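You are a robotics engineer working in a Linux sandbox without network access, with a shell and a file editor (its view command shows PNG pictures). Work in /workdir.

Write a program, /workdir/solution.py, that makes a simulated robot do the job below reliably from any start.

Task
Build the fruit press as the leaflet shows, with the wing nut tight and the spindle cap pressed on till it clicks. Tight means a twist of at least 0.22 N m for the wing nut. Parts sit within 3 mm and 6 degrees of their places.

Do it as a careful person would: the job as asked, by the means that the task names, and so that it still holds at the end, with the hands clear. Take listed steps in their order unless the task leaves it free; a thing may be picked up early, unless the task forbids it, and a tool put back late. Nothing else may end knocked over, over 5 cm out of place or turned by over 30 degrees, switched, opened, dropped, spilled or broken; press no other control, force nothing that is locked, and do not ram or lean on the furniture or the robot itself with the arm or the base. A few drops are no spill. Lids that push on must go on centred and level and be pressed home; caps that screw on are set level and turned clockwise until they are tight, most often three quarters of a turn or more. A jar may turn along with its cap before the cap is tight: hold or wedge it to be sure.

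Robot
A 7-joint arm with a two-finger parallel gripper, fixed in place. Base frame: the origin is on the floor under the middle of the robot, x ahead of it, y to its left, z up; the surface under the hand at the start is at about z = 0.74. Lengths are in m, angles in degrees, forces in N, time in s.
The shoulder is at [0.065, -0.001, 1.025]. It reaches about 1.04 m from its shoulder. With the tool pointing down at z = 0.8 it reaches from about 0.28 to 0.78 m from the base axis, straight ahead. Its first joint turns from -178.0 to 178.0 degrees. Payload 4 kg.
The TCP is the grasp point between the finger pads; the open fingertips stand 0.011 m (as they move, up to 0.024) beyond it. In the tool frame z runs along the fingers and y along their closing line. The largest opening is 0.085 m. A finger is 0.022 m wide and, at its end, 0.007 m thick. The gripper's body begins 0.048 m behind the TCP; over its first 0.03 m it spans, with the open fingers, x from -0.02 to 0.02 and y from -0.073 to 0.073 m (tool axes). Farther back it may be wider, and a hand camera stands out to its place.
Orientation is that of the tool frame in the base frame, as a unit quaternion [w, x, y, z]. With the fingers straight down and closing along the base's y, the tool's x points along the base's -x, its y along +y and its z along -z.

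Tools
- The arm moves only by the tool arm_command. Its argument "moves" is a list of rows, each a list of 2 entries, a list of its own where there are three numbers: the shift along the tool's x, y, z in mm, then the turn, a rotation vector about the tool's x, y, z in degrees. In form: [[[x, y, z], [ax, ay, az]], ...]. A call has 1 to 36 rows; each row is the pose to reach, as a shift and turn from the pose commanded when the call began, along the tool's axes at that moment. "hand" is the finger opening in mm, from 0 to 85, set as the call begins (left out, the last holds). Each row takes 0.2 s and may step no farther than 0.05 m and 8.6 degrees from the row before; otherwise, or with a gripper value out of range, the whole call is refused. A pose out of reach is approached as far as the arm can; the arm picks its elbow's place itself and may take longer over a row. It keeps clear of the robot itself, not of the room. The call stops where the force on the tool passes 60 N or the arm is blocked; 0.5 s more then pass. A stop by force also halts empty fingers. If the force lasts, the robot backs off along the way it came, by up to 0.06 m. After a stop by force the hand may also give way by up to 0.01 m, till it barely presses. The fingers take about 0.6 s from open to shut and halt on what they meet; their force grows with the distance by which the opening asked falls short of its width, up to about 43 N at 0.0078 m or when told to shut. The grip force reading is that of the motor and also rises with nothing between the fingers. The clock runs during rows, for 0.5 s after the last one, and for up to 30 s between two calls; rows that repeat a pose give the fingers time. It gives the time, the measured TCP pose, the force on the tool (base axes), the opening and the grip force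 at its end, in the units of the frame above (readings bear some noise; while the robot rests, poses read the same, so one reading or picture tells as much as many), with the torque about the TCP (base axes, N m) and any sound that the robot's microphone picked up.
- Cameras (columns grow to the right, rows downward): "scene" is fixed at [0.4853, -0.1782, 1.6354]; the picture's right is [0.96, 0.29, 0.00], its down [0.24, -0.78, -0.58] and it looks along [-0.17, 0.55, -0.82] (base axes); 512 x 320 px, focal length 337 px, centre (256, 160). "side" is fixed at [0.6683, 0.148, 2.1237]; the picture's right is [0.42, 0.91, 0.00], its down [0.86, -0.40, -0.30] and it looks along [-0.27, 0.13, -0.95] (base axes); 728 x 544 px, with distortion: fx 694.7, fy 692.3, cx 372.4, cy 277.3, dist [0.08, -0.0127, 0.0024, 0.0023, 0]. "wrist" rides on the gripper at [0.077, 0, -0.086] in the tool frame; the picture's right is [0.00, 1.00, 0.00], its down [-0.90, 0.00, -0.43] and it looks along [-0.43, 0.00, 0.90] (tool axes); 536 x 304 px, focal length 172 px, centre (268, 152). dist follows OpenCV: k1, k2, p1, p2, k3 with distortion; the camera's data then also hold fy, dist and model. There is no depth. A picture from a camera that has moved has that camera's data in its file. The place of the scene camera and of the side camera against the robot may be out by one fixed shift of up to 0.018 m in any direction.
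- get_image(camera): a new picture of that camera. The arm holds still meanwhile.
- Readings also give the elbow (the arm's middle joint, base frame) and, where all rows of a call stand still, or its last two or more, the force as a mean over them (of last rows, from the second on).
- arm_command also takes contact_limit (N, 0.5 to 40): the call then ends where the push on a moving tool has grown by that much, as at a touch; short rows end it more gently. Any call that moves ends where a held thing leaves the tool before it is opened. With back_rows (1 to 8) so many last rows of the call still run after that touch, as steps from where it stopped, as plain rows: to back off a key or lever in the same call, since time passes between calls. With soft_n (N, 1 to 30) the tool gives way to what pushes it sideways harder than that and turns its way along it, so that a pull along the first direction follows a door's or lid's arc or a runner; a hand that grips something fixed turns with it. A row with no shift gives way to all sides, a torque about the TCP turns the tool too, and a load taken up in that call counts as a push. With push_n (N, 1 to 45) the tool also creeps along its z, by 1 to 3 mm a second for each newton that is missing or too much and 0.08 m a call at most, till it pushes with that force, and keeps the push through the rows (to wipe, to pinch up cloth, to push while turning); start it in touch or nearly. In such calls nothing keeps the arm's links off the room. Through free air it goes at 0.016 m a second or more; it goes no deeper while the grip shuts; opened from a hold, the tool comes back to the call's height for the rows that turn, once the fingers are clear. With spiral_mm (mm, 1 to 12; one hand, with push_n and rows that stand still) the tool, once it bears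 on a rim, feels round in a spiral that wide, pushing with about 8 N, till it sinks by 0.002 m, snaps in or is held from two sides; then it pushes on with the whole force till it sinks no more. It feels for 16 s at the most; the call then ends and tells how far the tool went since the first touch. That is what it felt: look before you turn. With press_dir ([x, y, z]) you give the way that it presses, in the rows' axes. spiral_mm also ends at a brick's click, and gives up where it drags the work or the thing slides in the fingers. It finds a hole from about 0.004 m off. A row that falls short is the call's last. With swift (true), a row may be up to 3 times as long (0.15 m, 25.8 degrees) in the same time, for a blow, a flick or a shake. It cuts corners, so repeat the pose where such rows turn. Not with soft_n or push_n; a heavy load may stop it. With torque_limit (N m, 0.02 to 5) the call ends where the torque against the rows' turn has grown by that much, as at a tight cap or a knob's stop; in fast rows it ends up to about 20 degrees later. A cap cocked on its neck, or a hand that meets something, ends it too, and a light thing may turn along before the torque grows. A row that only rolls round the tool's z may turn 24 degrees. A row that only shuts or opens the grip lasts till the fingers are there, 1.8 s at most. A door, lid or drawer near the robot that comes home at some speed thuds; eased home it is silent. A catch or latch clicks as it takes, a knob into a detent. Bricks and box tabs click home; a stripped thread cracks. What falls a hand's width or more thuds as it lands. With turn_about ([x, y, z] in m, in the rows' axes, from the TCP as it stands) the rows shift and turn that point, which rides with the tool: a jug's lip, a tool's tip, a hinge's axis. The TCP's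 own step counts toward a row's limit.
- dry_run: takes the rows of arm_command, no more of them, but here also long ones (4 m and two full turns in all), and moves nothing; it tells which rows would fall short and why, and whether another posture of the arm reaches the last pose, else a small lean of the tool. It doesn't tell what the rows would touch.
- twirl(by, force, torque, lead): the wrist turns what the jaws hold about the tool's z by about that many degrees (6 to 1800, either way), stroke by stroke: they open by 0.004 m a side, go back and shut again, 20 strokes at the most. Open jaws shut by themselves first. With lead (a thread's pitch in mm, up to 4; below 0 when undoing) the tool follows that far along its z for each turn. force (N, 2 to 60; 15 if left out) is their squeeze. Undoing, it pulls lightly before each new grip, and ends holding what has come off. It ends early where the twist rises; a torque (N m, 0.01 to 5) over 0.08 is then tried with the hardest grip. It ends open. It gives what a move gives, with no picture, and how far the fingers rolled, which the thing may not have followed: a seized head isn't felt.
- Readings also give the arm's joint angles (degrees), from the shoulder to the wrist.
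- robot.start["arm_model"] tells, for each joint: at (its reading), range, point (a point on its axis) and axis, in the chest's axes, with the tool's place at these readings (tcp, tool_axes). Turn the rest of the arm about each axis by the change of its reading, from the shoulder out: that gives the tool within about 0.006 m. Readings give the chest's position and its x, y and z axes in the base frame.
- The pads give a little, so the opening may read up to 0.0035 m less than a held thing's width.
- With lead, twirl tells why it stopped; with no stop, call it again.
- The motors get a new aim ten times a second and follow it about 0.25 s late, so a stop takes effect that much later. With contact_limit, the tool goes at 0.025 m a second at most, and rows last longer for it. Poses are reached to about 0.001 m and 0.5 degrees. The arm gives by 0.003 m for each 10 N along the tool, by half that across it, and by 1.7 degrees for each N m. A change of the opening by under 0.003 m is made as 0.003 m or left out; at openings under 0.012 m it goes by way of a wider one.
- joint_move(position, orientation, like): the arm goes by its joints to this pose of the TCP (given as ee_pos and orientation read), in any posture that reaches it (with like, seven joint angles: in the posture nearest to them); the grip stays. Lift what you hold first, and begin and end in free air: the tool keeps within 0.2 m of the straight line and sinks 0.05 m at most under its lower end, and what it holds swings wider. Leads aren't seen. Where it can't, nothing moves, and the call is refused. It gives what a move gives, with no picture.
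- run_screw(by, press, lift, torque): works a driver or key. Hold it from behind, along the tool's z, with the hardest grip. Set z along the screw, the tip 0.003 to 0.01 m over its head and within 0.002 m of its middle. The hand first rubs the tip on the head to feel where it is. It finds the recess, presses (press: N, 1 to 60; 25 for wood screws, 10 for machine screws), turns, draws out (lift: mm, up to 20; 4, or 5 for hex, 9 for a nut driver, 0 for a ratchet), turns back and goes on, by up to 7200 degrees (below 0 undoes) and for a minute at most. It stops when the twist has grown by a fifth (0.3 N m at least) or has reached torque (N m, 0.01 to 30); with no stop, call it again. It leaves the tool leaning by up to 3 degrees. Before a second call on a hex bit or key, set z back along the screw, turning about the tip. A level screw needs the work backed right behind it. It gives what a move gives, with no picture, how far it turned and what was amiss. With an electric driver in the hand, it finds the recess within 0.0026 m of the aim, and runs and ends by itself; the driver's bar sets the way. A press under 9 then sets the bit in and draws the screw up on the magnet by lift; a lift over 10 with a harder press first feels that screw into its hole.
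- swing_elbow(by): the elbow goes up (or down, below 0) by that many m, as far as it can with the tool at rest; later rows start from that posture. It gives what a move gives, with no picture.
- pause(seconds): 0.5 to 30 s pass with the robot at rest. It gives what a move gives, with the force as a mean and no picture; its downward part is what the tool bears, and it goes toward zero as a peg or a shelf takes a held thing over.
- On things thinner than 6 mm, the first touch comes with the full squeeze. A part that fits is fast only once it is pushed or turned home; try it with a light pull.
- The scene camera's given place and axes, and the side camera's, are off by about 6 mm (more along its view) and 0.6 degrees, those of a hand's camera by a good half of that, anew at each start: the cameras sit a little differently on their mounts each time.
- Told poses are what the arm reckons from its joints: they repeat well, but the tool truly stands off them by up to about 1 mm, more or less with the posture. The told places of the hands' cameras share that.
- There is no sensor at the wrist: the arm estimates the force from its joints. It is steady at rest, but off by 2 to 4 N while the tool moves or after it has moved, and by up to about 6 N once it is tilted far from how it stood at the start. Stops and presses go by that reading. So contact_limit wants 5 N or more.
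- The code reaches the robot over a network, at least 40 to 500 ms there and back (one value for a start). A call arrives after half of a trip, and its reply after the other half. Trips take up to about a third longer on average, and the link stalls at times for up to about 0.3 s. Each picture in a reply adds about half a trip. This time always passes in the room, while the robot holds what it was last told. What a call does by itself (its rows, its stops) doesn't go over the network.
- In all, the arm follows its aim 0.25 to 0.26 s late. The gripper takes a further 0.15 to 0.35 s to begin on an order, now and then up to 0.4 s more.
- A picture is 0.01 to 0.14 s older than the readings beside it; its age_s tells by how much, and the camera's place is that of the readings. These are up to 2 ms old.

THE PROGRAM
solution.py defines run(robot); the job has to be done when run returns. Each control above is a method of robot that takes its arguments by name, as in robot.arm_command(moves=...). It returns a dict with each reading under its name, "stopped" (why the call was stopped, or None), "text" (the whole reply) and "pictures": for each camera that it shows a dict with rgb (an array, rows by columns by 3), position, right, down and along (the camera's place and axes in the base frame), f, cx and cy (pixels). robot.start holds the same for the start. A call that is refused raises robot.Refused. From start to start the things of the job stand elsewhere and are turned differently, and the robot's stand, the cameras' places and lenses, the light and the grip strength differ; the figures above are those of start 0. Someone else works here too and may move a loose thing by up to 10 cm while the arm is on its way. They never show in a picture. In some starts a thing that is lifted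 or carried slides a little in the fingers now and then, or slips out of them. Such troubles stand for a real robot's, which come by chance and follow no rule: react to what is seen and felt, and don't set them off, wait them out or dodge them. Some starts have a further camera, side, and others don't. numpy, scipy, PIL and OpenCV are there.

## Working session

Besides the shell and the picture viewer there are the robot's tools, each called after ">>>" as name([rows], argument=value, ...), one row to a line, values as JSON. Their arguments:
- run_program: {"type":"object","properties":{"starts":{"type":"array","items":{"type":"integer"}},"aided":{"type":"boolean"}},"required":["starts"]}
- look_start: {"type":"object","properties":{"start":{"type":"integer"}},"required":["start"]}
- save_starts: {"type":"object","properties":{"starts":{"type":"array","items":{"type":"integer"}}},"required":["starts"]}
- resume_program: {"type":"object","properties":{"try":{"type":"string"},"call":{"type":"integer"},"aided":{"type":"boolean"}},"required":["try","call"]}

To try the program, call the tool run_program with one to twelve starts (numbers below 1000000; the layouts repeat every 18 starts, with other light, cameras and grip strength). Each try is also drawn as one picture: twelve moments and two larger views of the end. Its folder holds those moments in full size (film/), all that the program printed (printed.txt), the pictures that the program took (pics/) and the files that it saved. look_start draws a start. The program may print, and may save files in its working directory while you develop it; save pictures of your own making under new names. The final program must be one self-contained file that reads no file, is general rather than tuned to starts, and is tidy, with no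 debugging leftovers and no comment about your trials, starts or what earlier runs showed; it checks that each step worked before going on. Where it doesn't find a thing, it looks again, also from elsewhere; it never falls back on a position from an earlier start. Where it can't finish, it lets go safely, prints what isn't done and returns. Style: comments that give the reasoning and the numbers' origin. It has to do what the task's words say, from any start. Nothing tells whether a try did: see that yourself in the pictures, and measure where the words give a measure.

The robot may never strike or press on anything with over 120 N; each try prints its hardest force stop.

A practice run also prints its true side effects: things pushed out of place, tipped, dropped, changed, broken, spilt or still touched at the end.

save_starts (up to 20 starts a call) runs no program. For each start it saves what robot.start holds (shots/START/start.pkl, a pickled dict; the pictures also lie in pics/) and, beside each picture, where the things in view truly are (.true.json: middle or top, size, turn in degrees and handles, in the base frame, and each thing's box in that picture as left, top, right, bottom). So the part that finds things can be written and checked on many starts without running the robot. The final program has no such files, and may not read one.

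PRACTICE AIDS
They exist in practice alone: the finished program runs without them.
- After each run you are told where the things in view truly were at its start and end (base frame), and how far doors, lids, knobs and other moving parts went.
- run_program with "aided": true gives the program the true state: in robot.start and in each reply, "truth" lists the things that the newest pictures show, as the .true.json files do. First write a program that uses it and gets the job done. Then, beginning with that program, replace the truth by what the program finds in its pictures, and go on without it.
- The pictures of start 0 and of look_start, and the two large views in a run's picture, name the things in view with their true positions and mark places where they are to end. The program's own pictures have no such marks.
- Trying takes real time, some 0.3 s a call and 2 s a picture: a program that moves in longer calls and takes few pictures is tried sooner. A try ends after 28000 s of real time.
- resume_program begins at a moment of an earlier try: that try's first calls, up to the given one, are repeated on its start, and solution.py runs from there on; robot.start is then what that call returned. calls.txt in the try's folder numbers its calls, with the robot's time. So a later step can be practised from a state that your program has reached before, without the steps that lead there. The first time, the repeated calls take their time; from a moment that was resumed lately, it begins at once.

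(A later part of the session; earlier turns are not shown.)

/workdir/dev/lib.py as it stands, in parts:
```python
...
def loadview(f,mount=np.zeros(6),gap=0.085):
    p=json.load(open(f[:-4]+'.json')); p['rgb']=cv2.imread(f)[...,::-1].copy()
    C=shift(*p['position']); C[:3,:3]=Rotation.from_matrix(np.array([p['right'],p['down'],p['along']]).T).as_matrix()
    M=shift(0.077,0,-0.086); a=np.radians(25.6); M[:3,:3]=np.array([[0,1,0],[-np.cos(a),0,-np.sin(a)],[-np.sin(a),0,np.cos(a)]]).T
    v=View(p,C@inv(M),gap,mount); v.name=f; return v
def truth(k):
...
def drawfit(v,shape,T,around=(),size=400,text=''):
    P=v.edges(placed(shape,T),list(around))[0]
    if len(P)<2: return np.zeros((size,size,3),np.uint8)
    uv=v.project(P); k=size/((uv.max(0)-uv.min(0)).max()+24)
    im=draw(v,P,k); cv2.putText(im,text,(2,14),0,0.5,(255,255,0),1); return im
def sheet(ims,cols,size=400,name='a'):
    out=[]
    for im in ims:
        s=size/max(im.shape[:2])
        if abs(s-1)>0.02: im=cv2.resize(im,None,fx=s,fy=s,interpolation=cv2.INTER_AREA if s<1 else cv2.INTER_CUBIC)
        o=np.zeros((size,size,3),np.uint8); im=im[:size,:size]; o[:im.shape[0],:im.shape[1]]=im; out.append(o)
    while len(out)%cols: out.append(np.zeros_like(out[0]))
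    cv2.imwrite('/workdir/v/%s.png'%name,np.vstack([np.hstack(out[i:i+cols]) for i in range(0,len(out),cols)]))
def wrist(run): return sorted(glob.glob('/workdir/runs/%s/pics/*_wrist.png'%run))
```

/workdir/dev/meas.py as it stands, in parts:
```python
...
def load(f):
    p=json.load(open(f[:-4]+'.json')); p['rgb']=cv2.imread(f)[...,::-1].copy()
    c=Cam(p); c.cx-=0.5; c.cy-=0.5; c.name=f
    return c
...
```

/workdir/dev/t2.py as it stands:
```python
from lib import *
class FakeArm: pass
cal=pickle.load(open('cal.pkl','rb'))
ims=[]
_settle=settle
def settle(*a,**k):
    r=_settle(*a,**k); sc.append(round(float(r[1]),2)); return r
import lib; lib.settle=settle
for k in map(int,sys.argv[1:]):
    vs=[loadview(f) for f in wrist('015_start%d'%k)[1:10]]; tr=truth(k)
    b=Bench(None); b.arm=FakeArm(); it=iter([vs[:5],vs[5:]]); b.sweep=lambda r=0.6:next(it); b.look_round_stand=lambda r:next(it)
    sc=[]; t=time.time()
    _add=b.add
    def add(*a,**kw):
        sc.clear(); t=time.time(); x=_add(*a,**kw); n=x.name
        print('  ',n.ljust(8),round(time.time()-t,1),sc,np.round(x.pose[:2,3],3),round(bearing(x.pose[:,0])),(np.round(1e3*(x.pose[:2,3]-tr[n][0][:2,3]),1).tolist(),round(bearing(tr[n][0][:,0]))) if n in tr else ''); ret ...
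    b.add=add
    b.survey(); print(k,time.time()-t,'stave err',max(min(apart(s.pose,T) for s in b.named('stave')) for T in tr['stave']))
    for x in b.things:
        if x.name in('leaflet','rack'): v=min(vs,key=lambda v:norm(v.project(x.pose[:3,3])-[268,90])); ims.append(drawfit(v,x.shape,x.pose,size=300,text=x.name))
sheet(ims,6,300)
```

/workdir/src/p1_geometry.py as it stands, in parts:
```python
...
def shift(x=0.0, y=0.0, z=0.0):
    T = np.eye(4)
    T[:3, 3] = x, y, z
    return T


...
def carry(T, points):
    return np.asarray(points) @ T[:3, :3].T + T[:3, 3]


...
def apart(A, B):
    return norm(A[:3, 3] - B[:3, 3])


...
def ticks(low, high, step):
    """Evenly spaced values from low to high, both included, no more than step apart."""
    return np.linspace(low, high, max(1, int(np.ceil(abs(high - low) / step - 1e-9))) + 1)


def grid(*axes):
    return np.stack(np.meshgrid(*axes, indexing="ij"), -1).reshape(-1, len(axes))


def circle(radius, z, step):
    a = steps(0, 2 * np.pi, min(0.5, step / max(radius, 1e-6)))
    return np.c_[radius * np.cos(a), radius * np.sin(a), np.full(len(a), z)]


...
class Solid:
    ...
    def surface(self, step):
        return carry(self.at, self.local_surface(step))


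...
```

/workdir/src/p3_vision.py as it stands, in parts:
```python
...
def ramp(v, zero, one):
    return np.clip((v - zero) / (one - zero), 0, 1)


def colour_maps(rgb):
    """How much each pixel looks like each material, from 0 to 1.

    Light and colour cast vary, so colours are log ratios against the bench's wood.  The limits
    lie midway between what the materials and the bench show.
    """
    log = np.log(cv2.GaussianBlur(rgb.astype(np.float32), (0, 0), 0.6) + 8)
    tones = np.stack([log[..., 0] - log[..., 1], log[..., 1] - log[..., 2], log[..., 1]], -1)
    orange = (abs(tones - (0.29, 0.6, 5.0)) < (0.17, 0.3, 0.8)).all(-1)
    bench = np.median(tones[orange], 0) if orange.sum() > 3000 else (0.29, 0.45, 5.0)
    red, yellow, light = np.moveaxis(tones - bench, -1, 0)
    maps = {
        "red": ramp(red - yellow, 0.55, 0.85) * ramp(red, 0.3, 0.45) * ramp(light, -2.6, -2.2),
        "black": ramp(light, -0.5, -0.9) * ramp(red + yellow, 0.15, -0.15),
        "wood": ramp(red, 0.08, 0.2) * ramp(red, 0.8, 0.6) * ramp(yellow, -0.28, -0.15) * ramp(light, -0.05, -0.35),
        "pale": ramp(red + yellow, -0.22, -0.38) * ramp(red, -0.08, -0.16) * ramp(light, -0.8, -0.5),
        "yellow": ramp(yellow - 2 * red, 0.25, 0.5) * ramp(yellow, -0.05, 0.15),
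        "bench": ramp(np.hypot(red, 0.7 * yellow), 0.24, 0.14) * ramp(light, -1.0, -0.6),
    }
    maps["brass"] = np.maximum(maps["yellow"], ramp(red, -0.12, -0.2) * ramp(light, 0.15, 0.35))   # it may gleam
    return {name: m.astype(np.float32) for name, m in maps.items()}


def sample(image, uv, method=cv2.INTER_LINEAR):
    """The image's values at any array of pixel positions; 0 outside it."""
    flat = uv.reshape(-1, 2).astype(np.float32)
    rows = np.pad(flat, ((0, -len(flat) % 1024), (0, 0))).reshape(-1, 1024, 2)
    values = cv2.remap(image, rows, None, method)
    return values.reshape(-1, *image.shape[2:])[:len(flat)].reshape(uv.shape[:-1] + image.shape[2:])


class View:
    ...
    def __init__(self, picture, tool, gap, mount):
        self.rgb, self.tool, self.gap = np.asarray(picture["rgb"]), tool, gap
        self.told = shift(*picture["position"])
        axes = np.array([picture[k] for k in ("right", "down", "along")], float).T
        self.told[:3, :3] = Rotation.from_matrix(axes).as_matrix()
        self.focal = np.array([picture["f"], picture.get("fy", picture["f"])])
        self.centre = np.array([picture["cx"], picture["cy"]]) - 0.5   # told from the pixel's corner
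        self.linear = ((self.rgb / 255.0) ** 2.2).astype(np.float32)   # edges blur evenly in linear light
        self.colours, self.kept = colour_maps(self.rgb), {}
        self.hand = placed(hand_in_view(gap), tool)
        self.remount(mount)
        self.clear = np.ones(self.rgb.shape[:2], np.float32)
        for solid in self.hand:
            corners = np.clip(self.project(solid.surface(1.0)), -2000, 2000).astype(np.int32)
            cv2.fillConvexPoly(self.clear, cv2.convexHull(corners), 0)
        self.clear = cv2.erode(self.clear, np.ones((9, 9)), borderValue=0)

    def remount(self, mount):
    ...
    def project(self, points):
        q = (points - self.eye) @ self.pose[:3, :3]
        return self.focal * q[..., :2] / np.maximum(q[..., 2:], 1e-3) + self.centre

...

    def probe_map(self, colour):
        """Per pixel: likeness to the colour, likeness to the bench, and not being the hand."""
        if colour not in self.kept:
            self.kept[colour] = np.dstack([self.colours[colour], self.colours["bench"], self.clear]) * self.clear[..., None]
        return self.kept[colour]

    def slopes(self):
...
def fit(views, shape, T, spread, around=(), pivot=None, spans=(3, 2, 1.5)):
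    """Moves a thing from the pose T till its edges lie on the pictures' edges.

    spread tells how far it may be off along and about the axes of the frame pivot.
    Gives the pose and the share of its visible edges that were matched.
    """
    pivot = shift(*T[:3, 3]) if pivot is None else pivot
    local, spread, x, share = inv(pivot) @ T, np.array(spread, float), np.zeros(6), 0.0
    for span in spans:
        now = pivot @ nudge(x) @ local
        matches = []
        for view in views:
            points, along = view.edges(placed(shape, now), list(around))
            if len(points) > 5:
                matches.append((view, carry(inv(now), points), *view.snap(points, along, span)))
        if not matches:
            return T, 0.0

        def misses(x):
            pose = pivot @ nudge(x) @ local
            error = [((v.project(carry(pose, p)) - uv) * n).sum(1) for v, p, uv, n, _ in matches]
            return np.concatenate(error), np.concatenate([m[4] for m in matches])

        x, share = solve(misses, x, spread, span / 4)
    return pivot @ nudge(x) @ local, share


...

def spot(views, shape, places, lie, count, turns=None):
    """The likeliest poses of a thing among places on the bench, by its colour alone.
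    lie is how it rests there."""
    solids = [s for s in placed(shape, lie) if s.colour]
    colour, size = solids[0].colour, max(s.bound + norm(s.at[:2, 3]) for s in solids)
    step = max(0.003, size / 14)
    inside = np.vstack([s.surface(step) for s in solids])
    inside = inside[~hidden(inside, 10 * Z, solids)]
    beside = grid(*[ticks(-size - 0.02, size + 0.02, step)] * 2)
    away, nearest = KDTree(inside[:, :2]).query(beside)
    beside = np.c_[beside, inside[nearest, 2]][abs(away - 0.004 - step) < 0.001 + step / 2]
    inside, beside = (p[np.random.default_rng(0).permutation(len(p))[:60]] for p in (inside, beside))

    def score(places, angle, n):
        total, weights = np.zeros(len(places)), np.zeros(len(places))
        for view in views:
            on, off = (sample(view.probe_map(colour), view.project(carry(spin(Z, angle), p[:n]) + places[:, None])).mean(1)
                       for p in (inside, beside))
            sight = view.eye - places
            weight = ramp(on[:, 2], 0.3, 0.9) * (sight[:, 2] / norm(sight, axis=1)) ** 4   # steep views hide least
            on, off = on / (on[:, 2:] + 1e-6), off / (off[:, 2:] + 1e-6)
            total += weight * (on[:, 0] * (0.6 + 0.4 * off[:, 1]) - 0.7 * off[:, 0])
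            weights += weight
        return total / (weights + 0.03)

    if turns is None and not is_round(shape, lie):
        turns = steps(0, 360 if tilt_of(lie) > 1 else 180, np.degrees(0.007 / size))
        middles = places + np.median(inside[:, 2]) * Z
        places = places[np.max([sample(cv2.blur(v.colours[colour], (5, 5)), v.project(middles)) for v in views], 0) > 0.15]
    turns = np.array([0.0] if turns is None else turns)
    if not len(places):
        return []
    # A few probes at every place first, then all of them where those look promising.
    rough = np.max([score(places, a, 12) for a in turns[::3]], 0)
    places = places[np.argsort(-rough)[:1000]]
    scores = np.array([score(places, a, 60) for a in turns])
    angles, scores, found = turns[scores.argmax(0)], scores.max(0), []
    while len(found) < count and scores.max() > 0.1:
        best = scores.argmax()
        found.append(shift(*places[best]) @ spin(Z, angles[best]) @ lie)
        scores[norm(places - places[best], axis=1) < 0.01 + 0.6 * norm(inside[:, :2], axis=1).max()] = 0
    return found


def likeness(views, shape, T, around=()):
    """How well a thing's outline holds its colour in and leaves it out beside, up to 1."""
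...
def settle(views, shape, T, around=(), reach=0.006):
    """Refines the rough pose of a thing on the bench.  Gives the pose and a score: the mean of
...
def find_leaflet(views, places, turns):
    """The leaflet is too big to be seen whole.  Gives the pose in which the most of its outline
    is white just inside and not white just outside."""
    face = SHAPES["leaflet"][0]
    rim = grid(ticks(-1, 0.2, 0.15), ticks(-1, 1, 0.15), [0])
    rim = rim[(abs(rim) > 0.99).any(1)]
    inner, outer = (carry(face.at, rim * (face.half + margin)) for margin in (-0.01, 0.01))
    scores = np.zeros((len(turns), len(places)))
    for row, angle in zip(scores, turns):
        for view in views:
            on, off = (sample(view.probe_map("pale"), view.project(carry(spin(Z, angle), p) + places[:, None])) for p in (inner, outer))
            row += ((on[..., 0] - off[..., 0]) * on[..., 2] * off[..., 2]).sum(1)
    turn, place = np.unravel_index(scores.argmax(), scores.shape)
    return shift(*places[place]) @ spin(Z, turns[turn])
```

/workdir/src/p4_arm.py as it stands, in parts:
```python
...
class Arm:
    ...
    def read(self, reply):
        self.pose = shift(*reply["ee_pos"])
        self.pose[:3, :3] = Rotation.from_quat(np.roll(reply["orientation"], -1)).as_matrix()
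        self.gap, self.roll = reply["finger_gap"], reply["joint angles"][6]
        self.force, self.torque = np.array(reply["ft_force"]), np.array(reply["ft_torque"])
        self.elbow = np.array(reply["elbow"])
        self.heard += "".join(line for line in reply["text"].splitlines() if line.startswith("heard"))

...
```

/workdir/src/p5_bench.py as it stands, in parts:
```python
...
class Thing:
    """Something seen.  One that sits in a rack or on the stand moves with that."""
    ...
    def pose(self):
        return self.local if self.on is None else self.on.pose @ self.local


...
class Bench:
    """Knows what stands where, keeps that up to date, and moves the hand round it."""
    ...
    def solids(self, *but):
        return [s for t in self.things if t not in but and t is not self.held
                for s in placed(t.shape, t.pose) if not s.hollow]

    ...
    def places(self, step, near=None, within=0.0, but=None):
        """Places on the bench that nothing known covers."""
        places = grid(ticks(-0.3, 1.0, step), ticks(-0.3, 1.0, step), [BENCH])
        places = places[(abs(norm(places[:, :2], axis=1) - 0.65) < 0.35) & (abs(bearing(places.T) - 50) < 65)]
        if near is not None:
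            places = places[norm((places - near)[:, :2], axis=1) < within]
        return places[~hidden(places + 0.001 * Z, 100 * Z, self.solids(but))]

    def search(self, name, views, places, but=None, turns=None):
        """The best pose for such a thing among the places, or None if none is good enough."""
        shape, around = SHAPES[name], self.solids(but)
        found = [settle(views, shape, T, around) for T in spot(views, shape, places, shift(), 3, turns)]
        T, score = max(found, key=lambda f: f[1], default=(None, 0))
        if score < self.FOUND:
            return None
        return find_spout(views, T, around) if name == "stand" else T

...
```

View /workdir/v/a.png

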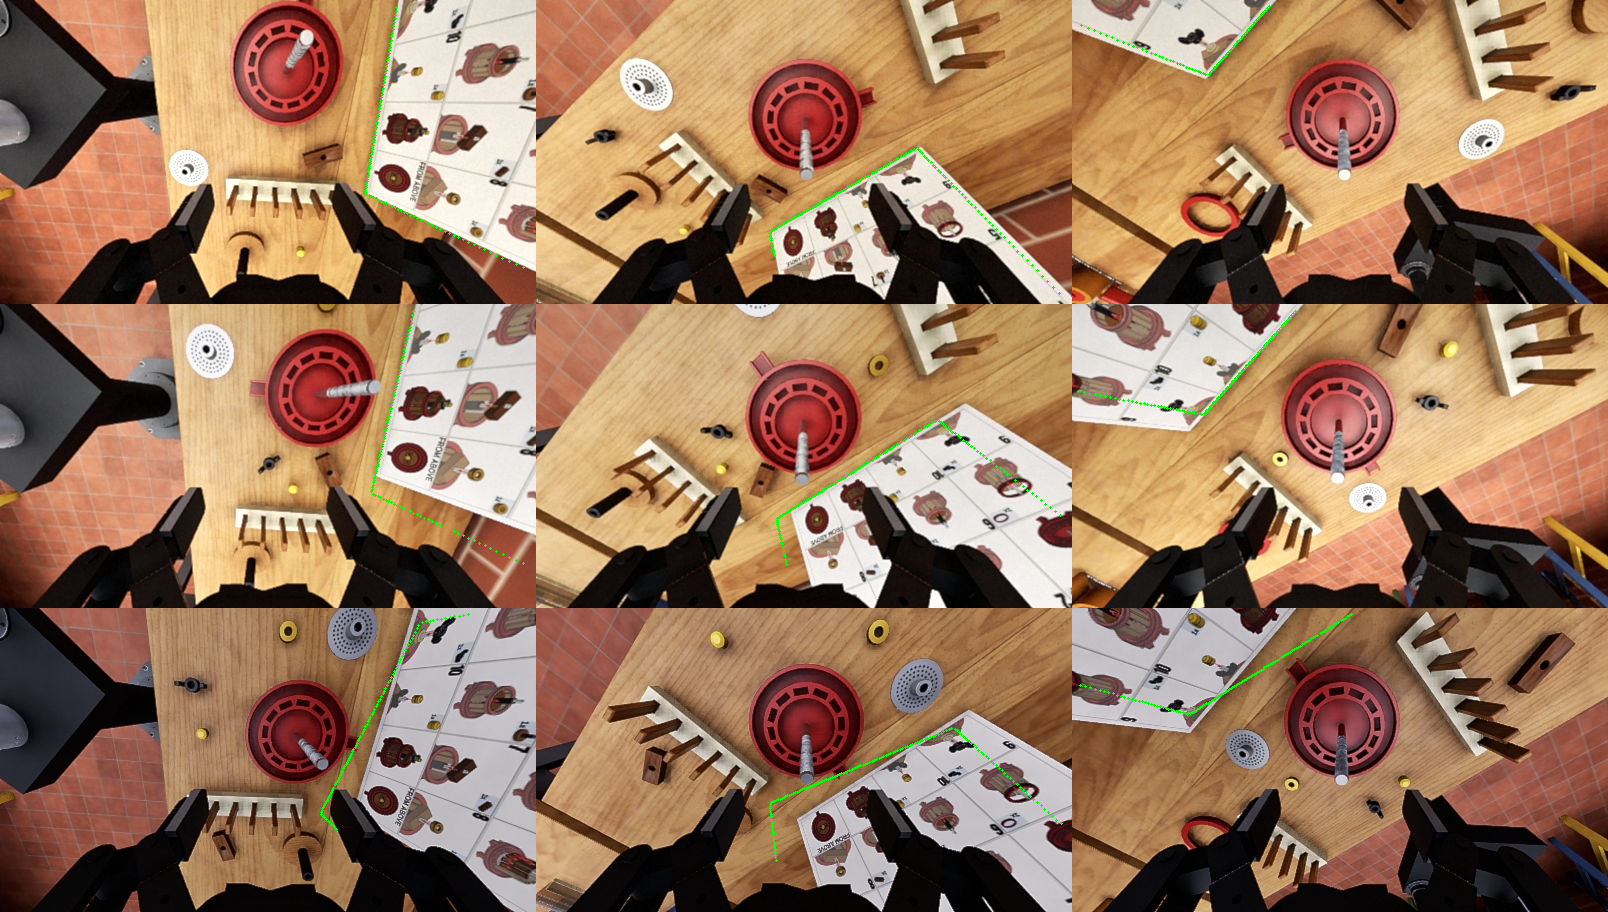

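```bash
cd /workdir/dev && cat > t8.py <<'EOF'
from lib import *
cal=pickle.load(open('cal.pkl','rb')); ims=[]
for k in (1,2,4,5,7,11):
    m,S=cal[k]; tr=truth(k)
    vs=[loadview(f,m) for f in wrist('015_start%d'%k)[1:10]]
    b=Bench(None); b.things=[Thing('stand',S)]; sh=SHAPES['plate']
    for V in (vs[:5],vs):
        c=spot(V,sh,b.places(0.004),shift(),3)
        print(k,[(round(1e3*apart(T,tr['plate'][0])),round(float(settle(V,sh,T,b.solids())[1]),2)) for T in c],'true',round(fit(V,sh,tr['plate'][0],(0.002,0.002,0,0,0,0))[1],2),round(likeness(V,sh,tr['plate'][0]),2))
    T=tr['plate'][0]
    for v in sorted(vs,key=lambda v:norm(v.project(T[:3,3])-[268,100]))[:3]: ims.append(drawfit(v,sh,T,size=250))
sheet(ims,6,250)
EOF
python3 t8.py
```

```text
1 [(272, 0.27), (13, 0.66), (133, 0.18)] true 0.77 0.53
1 [(272, 0.27), (13, 0.62), (258, 0.3)] true 0.76 0.49
2 [(220, 0.27), (302, 0.25), (579, 0.17)] true 0.76 0.52
2 [(220, 0.27), (302, 0.25), (262, 0.24)] true 0.71 0.49
4 [(423, 0.29), (397, 0.34), (4, 0.82)] true 0.84 0.83
4 [(423, 0.3), (397, 0.29), (4, 0.83)] true 0.87 0.82
5 [(393, 0.35), (471, 0.32), (49, 0.23)] true 0.87 0.78
5 [(393, 0.35), (471, 0.32), (49, 0.24)] true 0.87 0.78
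7 [(6, 0.77), (233, 0.32), (301, 0.24)] true 0.82 0.75
7 [(233, 0.31), (6, 0.78), (213, 0.3)] true 0.8 0.77
11 [(370, 0.3), (251, 0.33), (387, 0.3)] true 0.92 0.77
11 [(370, 0.3), (387, 0.3), (259, 0.23)] true 0.79 0.75
```

View /workdir/v/a.png

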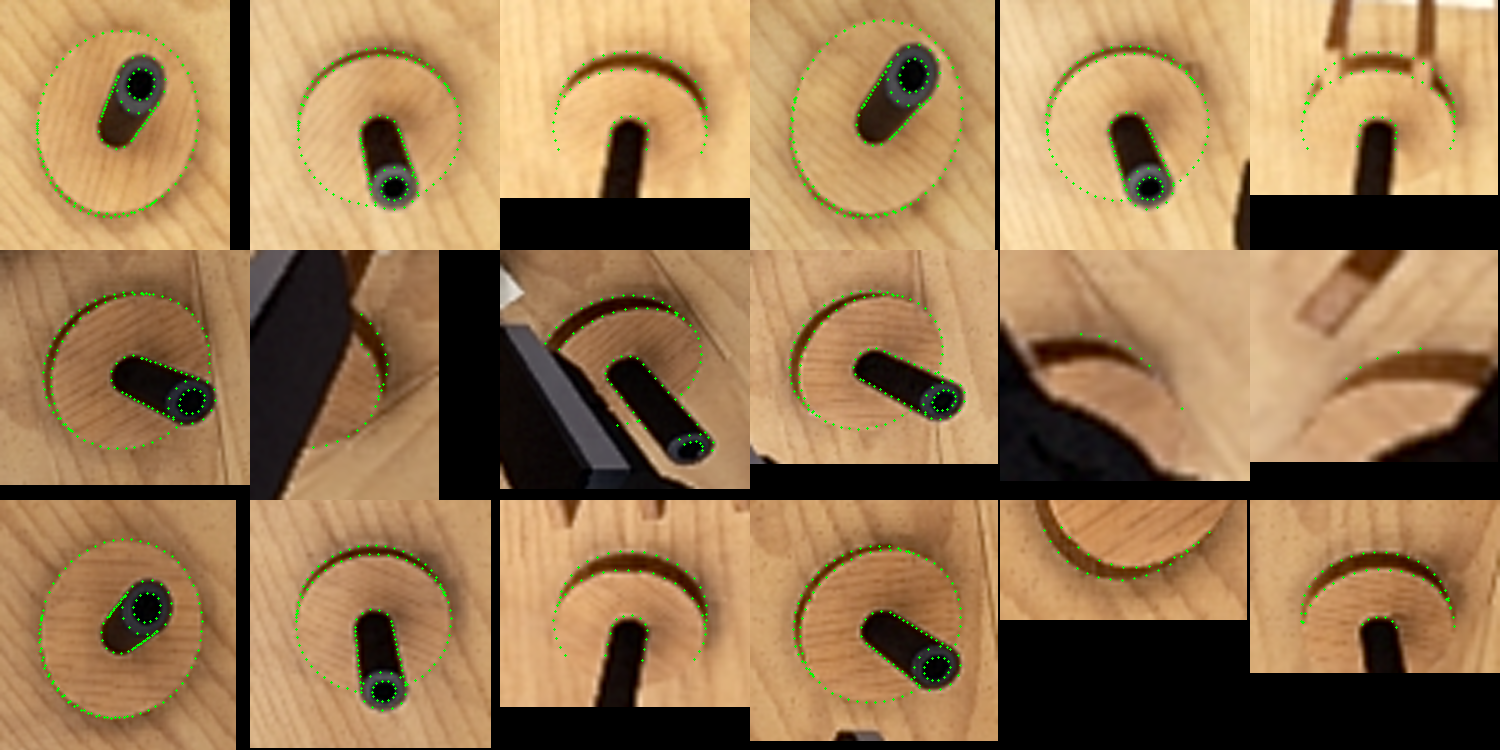

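```bash
cd /workdir/dev && cat > t9.py <<'EOF'
from lib import *
cal=pickle.load(open('cal.pkl','rb'))
def tones(rgb):
    log = np.log(cv2.GaussianBlur(rgb.astype(np.float32), (0, 0), 0.6) + 8)
    t = np.stack([log[..., 0] - log[..., 1], log[..., 1] - log[..., 2], log[..., 1]], -1)
    orange = (abs(t - (0.29, 0.6, 5.0)) < (0.17, 0.3, 0.8)).all(-1)
    return (t-np.median(t[orange],0)).astype(np.float32)
for k in (1,2,4,5,7,11):
    m,S=cal[k]; tr=truth(k)
    vs=[loadview(f,m) for f in wrist('015_start%d'%k)[1:6]]
    def st(P):
        o=[]
        for v in vs:
            uv=v.project(P); ok=sample(v.clear,uv)>0.99; o.append(sample(tones(v.rgb),uv)[ok])
        o=np.vstack(o); return np.round(np.percentile(o,[15,50,85],axis=0).T,2).tolist()
    T=tr['plate'][0]
    print(k,'side',st(carry(T,grid([0],[0],ticks(0.02,0.05,0.003)))),'top',st(carry(T,circle(0.0095,0.085,0.003))))
    print('   stave',st(np.vstack([carry(T,grid([0],[0],ticks(0.03,0.07,0.01))) for T in tr['stave']])),'block',st(carry(tr['block'][0],grid([-.03,-.02,.02,.03],[-.008,.008],[0.02]))))
EOF
python3 t9.py
```

```text
1 side [[0.09, 0.24, 0.33], [-0.29, -0.24, 0.02], [-2.38, -2.04, -1.73]] top [[-0.22, -0.13, -0.07], [-0.47, -0.42, -0.32], [-1.09, -0.89, -0.65]]
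   stave [[0.1, 0.21, 0.33], [-0.04, 0.11, 0.28], [-1.14, -0.79, -0.36]] block [[0.28, 0.33, 0.36], [0.03, 0.1, 0.18], [-0.95, -0.84, -0.7]]
2 side [[0.17, 0.21, 0.23], [-0.18, -0.14, -0.02], [-2.14, -2.04, -1.92]] top [[-0.21, -0.13, -0.05], [-0.48, -0.39, -0.25], [-1.16, -0.95, -0.63]]
   stave [[0.08, 0.24, 0.32], [-0.04, 0.11, 0.29], [-1.02, -0.81, -0.28]] block [[0.28, 0.31, 0.34], [0.03, 0.09, 0.13], [-0.85, -0.69, -0.63]]
4 side [[-0.14, -0.11, -0.09], [-0.41, -0.37, -0.31], [-2.45, -2.32, -2.27]] top [[-0.32, -0.12, -0.04], [-0.62, -0.51, -0.39], [-1.6, -1.41, -1.35]]
   stave [[0.0, 0.12, 0.27], [-0.13, 0.01, 0.26], [-1.2, -0.72, -0.35]] block [[0.09, 0.17, 0.21], [-0.19, -0.07, -0.0], [-0.73, -0.59, -0.39]]
5 side [[-0.08, -0.0, 0.04], [-0.38, -0.32, -0.27], [-2.49, -2.45, -2.41]] top [[-0.32, -0.12, -0.05], [-0.56, -0.44, -0.21], [-1.34, -1.25, -1.13]]
   stave [[0.01, 0.17, 0.26], [-0.08, 0.08, 0.25], [-1.13, -0.87, -0.42]] block [[0.1, 0.15, 0.25], [-0.16, -0.08, -0.01], [-0.76, -0.5, -0.34]]
7 side [[-0.24, -0.01, 0.06], [-0.53, -0.36, -0.29], [-2.53, -2.11, -1.32]] top [[-0.3, -0.19, -0.14], [-0.53, -0.48, -0.37], [-1.34, -1.03, -0.81]]
   stave [[0.09, 0.24, 0.33], [-0.04, 0.2, 0.41], [-1.2, -0.98, -0.43]] block [[0.24, 0.28, 0.32], [-0.0, 0.09, 0.15], [-0.97, -0.89, -0.79]]
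11 side [[-0.0, 0.01, 0.04], [-0.34, -0.3, -0.29], [-2.4, -2.32, -2.28]] top [[-0.26, -0.09, 0.04], [-0.56, -0.38, -0.22], [-1.48, -1.41, -1.26]]
   stave [[0.1, 0.18, 0.29], [-0.02, 0.11, 0.3], [-1.08, -0.85, -0.39]] block [[0.16, 0.2, 0.24], [-0.11, -0.05, 0.01], [-0.76, -0.63, -0.55]]
```

```bash
cd /workdir/src && python3 - <<'EOF'
s=open('p3_vision.py').read()
s=s.replace('''        "black": ramp(light, -0.5, -0.9) * ramp(red + yellow, 0.15, -0.15),''','''        "black": np.maximum(ramp(light, -0.5, -0.9) * ramp(red + yellow, 0.15, -0.15), ramp(light, -1.4, -1.8) * ramp(red, 0.5, 0.35)),''')
s=s.replace('''    beside = grid(*[ticks(-size - 0.02, size + 0.02, step)] * 2)
    away, nearest = KDTree(inside[:, :2]).query(beside)
    beside = np.c_[beside, inside[nearest, 2]][abs(away - 0.004 - step) < 0.001 + step / 2]
''','''    level = np.median(inside[:, 2])
    beside = grid(*[ticks(-size - 0.02, size + 0.02, step)] * 2, [level])
    away = KDTree(inside[:, :2]).query(beside[:, :2])[0]
    beside = beside[(away > 0.005) & (away < 0.007 + step)]
''')
s=s.replace("ramp(on[:, 2], 0.3, 0.9)","ramp(on[:, 2], 0.5, 0.9)").replace('''        middles = places + np.median(inside[:, 2]) * Z
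''','''        middles = places + level * Z
''')
open('p3_vision.py','w').write(s)
s=open('p5_bench.py').read()
s=s.replace("shift(), 3, turns)","shift(), 5, turns)")
open('p5_bench.py','w').write(s)
EOF
cd ../dev; python3 t2.py 1 2 4 5 7 11 | cut -c1-110
```

```text
   stand    1.1 [0.63, 0.12, 0.2, 0.22, 0.09] [0.381 0.504] -146 ([3.9, 0.3], -147)
   hoop     1.2 [0.73, 0.12, 0.14, 0.09, 0.08] [0.05  0.777] 0 ([-1.1, 0.5], 52)
   rack     6.3 [0.62, 0.21, 0.11, 0.07, 0.14] [0.57  0.342] 45 Traceback (most recent call last):
  File "/workdir/dev/t2.py", line 18, in <module>
    b.survey(); print(k,time.time()-t,'stave err',max(min(apart(s.pose,T) for s in b.named('stave')) for T in tr['stave']))
    ~~~~~~~~^^
  File "/workdir/src/p5_bench.py", line 148, in survey
    thing = self.add(name, views, self.places(0.004))
  File "/workdir/dev/t2.py", line 15, in add
    sc.clear(); t=time.time(); x=_add(*a,**kw); n=x.name
                                 ~~~~^^^^^^^^^
  File "/workdir/src/p5_bench.py", line 112, in add
    views += self.sweep(radius)
             ~~~~~~~~~~^^^^^^^^
  File "/workdir/dev/t2.py", line 11, in <lambda>
    b=Bench(None); b.arm=FakeArm(); it=iter([vs[:5],vs[5:]]); b.sweep=lambda r=0.6:next(it); b.look_round_stand=lambda r:next(it)
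                                                                                   ~~~~^^^^
StopIteration
```

View /workdir/v/a.png

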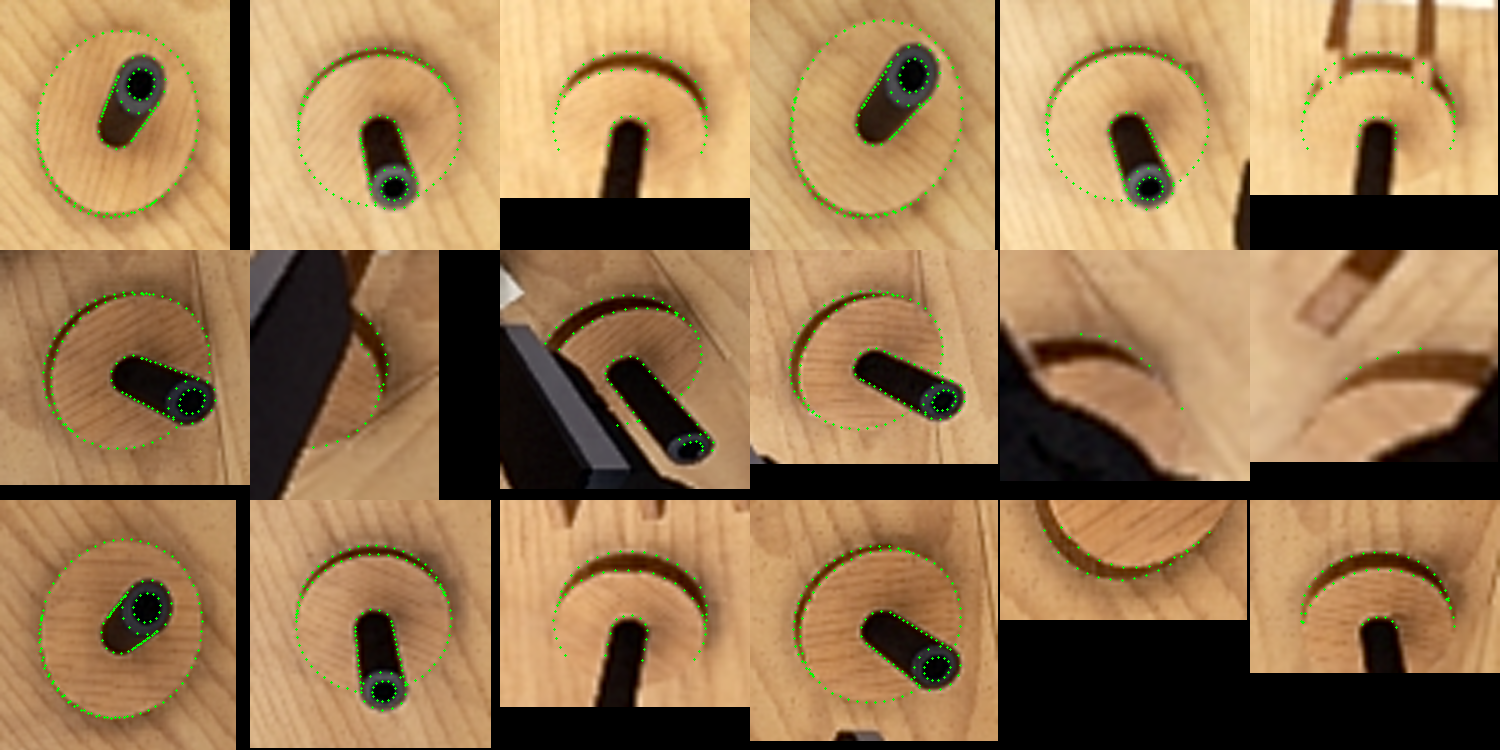

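```bash
cd /workdir/src && python3 - <<'EOF'
s=open('p3_vision.py').read()
s=s.replace('''    away = KDTree(inside[:, :2]).query(beside[:, :2])[0]
''','''    away = KDTree(np.vstack([s.surface(0.002) for s in solids])[:, :2]).query(beside[:, :2])[0]
''')
s=s.replace('''        self.clear = np.ones(self.rgb.shape[:2], np.float32)
        for solid in self.hand:
            corners = np.clip(self.project(solid.surface(1.0)), -2000, 2000).astype(np.int32)
            cv2.fillConvexPoly(self.clear, cv2.convexHull(corners), 0)
        self.clear = cv2.erode(self.clear, np.ones((9, 9)), borderValue=0)
''','''        self.clear = cv2.erode(self.free_of(self.hand), np.ones((9, 9)), borderValue=0)
''')
s=s.replace('''    def probe_map(self, colour):
        """Per pixel: likeness to the colour, likeness to the bench, and not being the hand."""
        if colour not in self.kept:
            self.kept[colour] = np.dstack([self.colours[colour], self.colours["bench"], self.clear]) * self.clear[..., None]
        return self.kept[colour]
''','''    def free_of(self, solids):
        """1 for the pixels outside the solids' outlines, 0 for those inside."""
        free = np.ones(self.rgb.shape[:2], np.float32)
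        for solid in solids:
            corners = solid.surface(0.05)
            corners = corners[(corners - self.eye) @ self.pose[:3, 2] > 0.01]
            if len(corners):
                cv2.fillConvexPoly(free, cv2.convexHull(self.project(corners).round().astype(np.int32)), 0)
        return free

    def probe_map(self, colour, known=()):
        """Per pixel: likeness to the colour, likeness to the bench, and being neither the hand
        nor one of the known solids."""
        free = self.clear * self.free_of(known)
        return np.dstack([self.colours[colour] * free, self.colours["bench"] * free, free])
''')
s=s.replace("def spot(views, shape, places, lie, count, turns=None):","def spot(views, shape, places, lie, known, turns=None):")
s=s.replace('''    """The likeliest poses of a thing among places on the bench, by its colour alone.
    lie is how it rests there."""''','''    """The four likeliest poses of a thing among places on the bench, by its colour alone.
    lie is how it rests there."""''')
s=s.replace("while len(found) < count and","while len(found) < 4 and")
s=s.replace('''
    def score(places, angle, n):
        total, weights = np.zeros(len(places)), np.zeros(len(places))
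        for view in views:
            on, off = (sample(view.probe_map(colour), view''','''    maps = [view.probe_map(colour, known) for view in views]

    def score(places, angle, n):
        total, weights = np.zeros(len(places)), np.zeros(len(places))
        for view, probes in zip(views, maps):
            on, off = (sample(probes, view''')
s=s.replace('''        middles = places + level * Z
        places = places[np.max([sample(cv2.blur(v.colours[colour], (5, 5)), v.project(middles)) for v in views], 0) > 0.15]
''','''        middles = [sample(cv2.blur(m[..., 0], (5, 5)), v.project(places + level * Z)) for v, m in zip(views, maps)]
        places = places[np.max(middles, 0) > 0.15]
''')
s=s.replace('''    for row, angle in zip(scores, turns):
        for view in views:
            on, off = (sample(view.probe_map("pale"), view''','''    for view in views:
        probes = view.probe_map("pale")
        for row, angle in zip(scores, turns):
            on, off = (sample(probes, view''')
open('p3_vision.py','w').write(s)
s=open('p5_bench.py').read()
s=s.replace("shift(), 5, turns)","shift(), around, turns)")
open('p5_bench.py','w').write(s)
EOF
cd ../dev; python3 t2.py 1 2 4 5 7 11 | cut -c1-110
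```

```text
   stand    1.0 [0.62, 0.18, 0.17, 0.16] [0.381 0.504] -146 ([3.9, 0.3], -147)
   hoop     1.0 [0.73, 0.14, 0.09, 0.15] [0.05  0.777] 0 ([-1.1, 0.5], 52)
   rack     5.5 [0.62, 0.61, 0.33, 0.3] [0.57  0.342] 45 
   rack     5.4 [0.61, 0.3, 0.18, 0.19] [0.161 0.63 ] 46 
   disc     1.3 [0.89, 0.24, 0.21, 0.27] [0.387 0.211] 0 ([0.2, -0.4], 68)
   plate    1.1 [0.76, 0.3, 0.25, 0.13] [0.64  0.152] 0 ([-0.0, -0.1], -100)
   block    3.0 [0.73, 0.28, 0.39, 0.43] [0.562 0.46 ] 67 ([0.0, 0.1], 67)
   nut      1.3 [0.66, 0.28, 0.25, 0.14] [0.506 0.115] 124 
   cap      0.9 [0.42, 0.75, 0.24, 0.42] [0.746 0.257] 0 
   collar   1.0 [0.64, 0.41, 0.27, 0.14] [0.015 0.63 ] 0 ([0.7, -0.6], 130)
1 23.436404705047607 stave err 0.0008448490109091401
   stand    1.0 [0.74, 0.18, 0.14, 0.1] [0.442 0.527] -46 ([-2.5, 0.0], -46)
   hoop     1.0 [0.73, 0.14, 0.16, 0.16] [0.079 0.731] 0 ([-1.0, -0.5], 110)
   rack     5.9 [0.63, 0.62, 0.37, 0.26] [0.229 0.64 ] 45 
   rack     5.4 [0.62, 0.26, 0.25, 0.12] [0.639 0.312] 44 
   disc     1.2 [0.88, 0.23, 0.2, 0.22] [0.258 0.429] 0 ([-0.6, -0.0], 148)
   plate    1.0 [0.27, 0.79, 0.24, 0.24] [0.67  0.153] 0 ([-0.4, -0.1], -28)
   block    2.7 [0.78, 0.29, 0.3, 0.29] [0.597 0.456] 165 ([-0.8, 0.2], -15)
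   nut      1.4 [0.61, 0.25, 0.14, 0.25] [0.496 0.367] 86 
   cap      0.9 [0.74, 0.33, 0.51] [0.579 0.368] 0 
   collar   1.0 [0.68, 0.22, 0.15, 0.16] [0.338 0.637] 0 ([-0.6, -0.1], 16)
2 23.36014437675476 stave err 0.001037744972775454
   stand    1.0 [0.76, 0.22, 0.26, 0.18] [0.468 0.456] 131 ([1.8, 1.0], 131)
   hoop     1.0 [0.76, 0.12, 0.15, 0.19] [0.135 0.786] 0 ([-0.4, 0.6], -34)
   rack     5.2 [0.67, 0.7, 0.35, 0.47] [0.526 0.266] 47 
   rack     5.2 [0.67, 0.35, 0.33, 0.32] [0.151 0.581] 44 
   disc     1.2 [0.86, 0.28, 0.2, 0.33] [0.394 0.648] 0 ([-0.0, 0.1], -62)
   plate    1.0 [0.88, 0.46, 0.29, 0.23] [0.721 0.285] 0 ([0.2, -0.4], -121)
   block    2.5 [0.72, 0.21, 0.14, 0.09] [0.58 0.14] 156 ([0.2, -0.1], -24)
   nut      1.5 [0.67, 0.3, 0.24, 0.19] [0.268 0.363] 46 
   cap      1.0 [0.83, 0.4, 0.33, 0.41] [0.344 0.309] 0 
   collar   1.1 [0.82, 0.36, 0.19, 0.24] [0.319 0.559] 0 ([0.2, -0.3], 9)
4 22.572834014892578 stave err 0.000954462094480269
   stand    1.1 [0.67, 0.21, 0.21, 0.22] [0.493 0.521] -129 ([-5.4, -2.7], -129)
   hoop     1.1 [0.71, 0.22, 0.14, 0.13] [0.248 0.84 ] 0 ([0.7, 0.4], -118)
   rack     7.2 [0.67, 0.65, 0.42, 0.44] [0.63  0.309] 50 
   rack     7.1 [0.65, 0.44, 0.3, 0.32] [0.286 0.611] 45 
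   disc     1.3 [0.86, 0.23, 0.28, 0.2] [0.343 0.408] 0 ([0.3, -0.6], -19)
   plate    1.0 [0.39, 0.64, 0.35, 0.89] [0.808 0.278] 0 ([0.8, -1.5], -156)
   block    2.0 [0.77, 0.3, 0.21, 0.23] [0.659 0.125] 70 ([0.6, -1.3], -110)
   nut      1.5 [0.59, 0.38, 0.16, 0.23] [0.519 0.315] 93 
   cap      0.9 [0.73, 0.38] [0.346 0.266] 0 
   collar   1.1 [0.73, 0.13, 0.11, 0.13] [0.106 0.545] 0 ([1.3, 0.3], -8)
5 25.927549839019775 stave err 0.001902697004357975
   stand    0.9 [0.73, 0.21, 0.25] [0.441 0.482] -44 ([4.3, -1.8], -44)
   hoop     1.0 [0.76, 0.15, 0.2, 0.14] [0.104 0.764] 0 ([-0.3, -0.1], -158)
   rack     5.1 [0.67, 0.66, 0.38, 0.41] [0.576 0.312] 56 
   rack     5.1 [0.66, 0.41, 0.28, 0.19] [0.283 0.647] 62 
   disc     1.2 [0.89, 0.28, 0.31, 0.16] [0.194 0.413] 0 ([-0.2, -0.6], -41)
   plate    1.1 [0.85, 0.34, 0.0, 0.21] [0.653 0.114] 0 ([0.7, -0.8], 3)
   block    2.9 [0.83, 0.26, 0.19, 0.35] [0.73  0.308] 173 ([-0.6, -0.6], 172)
   nut      1.6 [0.67, 0.17, 0.29, 0.2] [0.366 0.234] 143 
   cap      1.1 [0.73, 0.38, 0.34, 0.3] [0.254 0.297] 0 
   collar   1.2 [0.86, 0.32, 0.27, 0.25] [0.31 0.34] 0 ([0.1, -0.7], 88)
7 23.103044986724854 stave err 0.0014353664244662566
   stand    1.1 [0.67, 0.24, 0.25, 0.16] [0.348 0.608] 55 ([0.5, -0.3], 55)
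   hoop     1.1 [0.67, 0.16, 0.21, 0.25] [-0.042  0.73 ] 0 ([-1.3, -0.6], -126)
   rack     5.7 [0.65, 0.65, 0.45, 0.5] [0.53  0.324] 48 
   rack     5.3 [0.65, 0.45, 0.25, 0.36] [0.189 0.697] 52 
   disc     1.3 [0.85, 0.31, 0.3, 0.13] [0.202 0.447] 0 ([0.1, 0.0], -38)
   plate    1.1 [0.58, 0.87, 0.29, 0.11] [0.729 0.25 ] 0 ([-0.6, 1.0], -144)
   block    3.0 [0.76, 0.13, 0.28, 0.13] [0.431 0.368] 130 ([-0.5, 0.8], -50)
   nut      1.5 [0.69, 0.3, 0.28, 0.26] [0.478 0.166] 44 
   cap      1.1 [0.84, 0.37, 0.37, 0.39] [0.349 0.366] 0 
   collar   1.0 [0.83, 0.34, 0.27, 0.19] [0.08  0.477] 0 ([-0.1, 0.3], -149)
11 23.915160417556763 stave err 0.0013680632390748145
```

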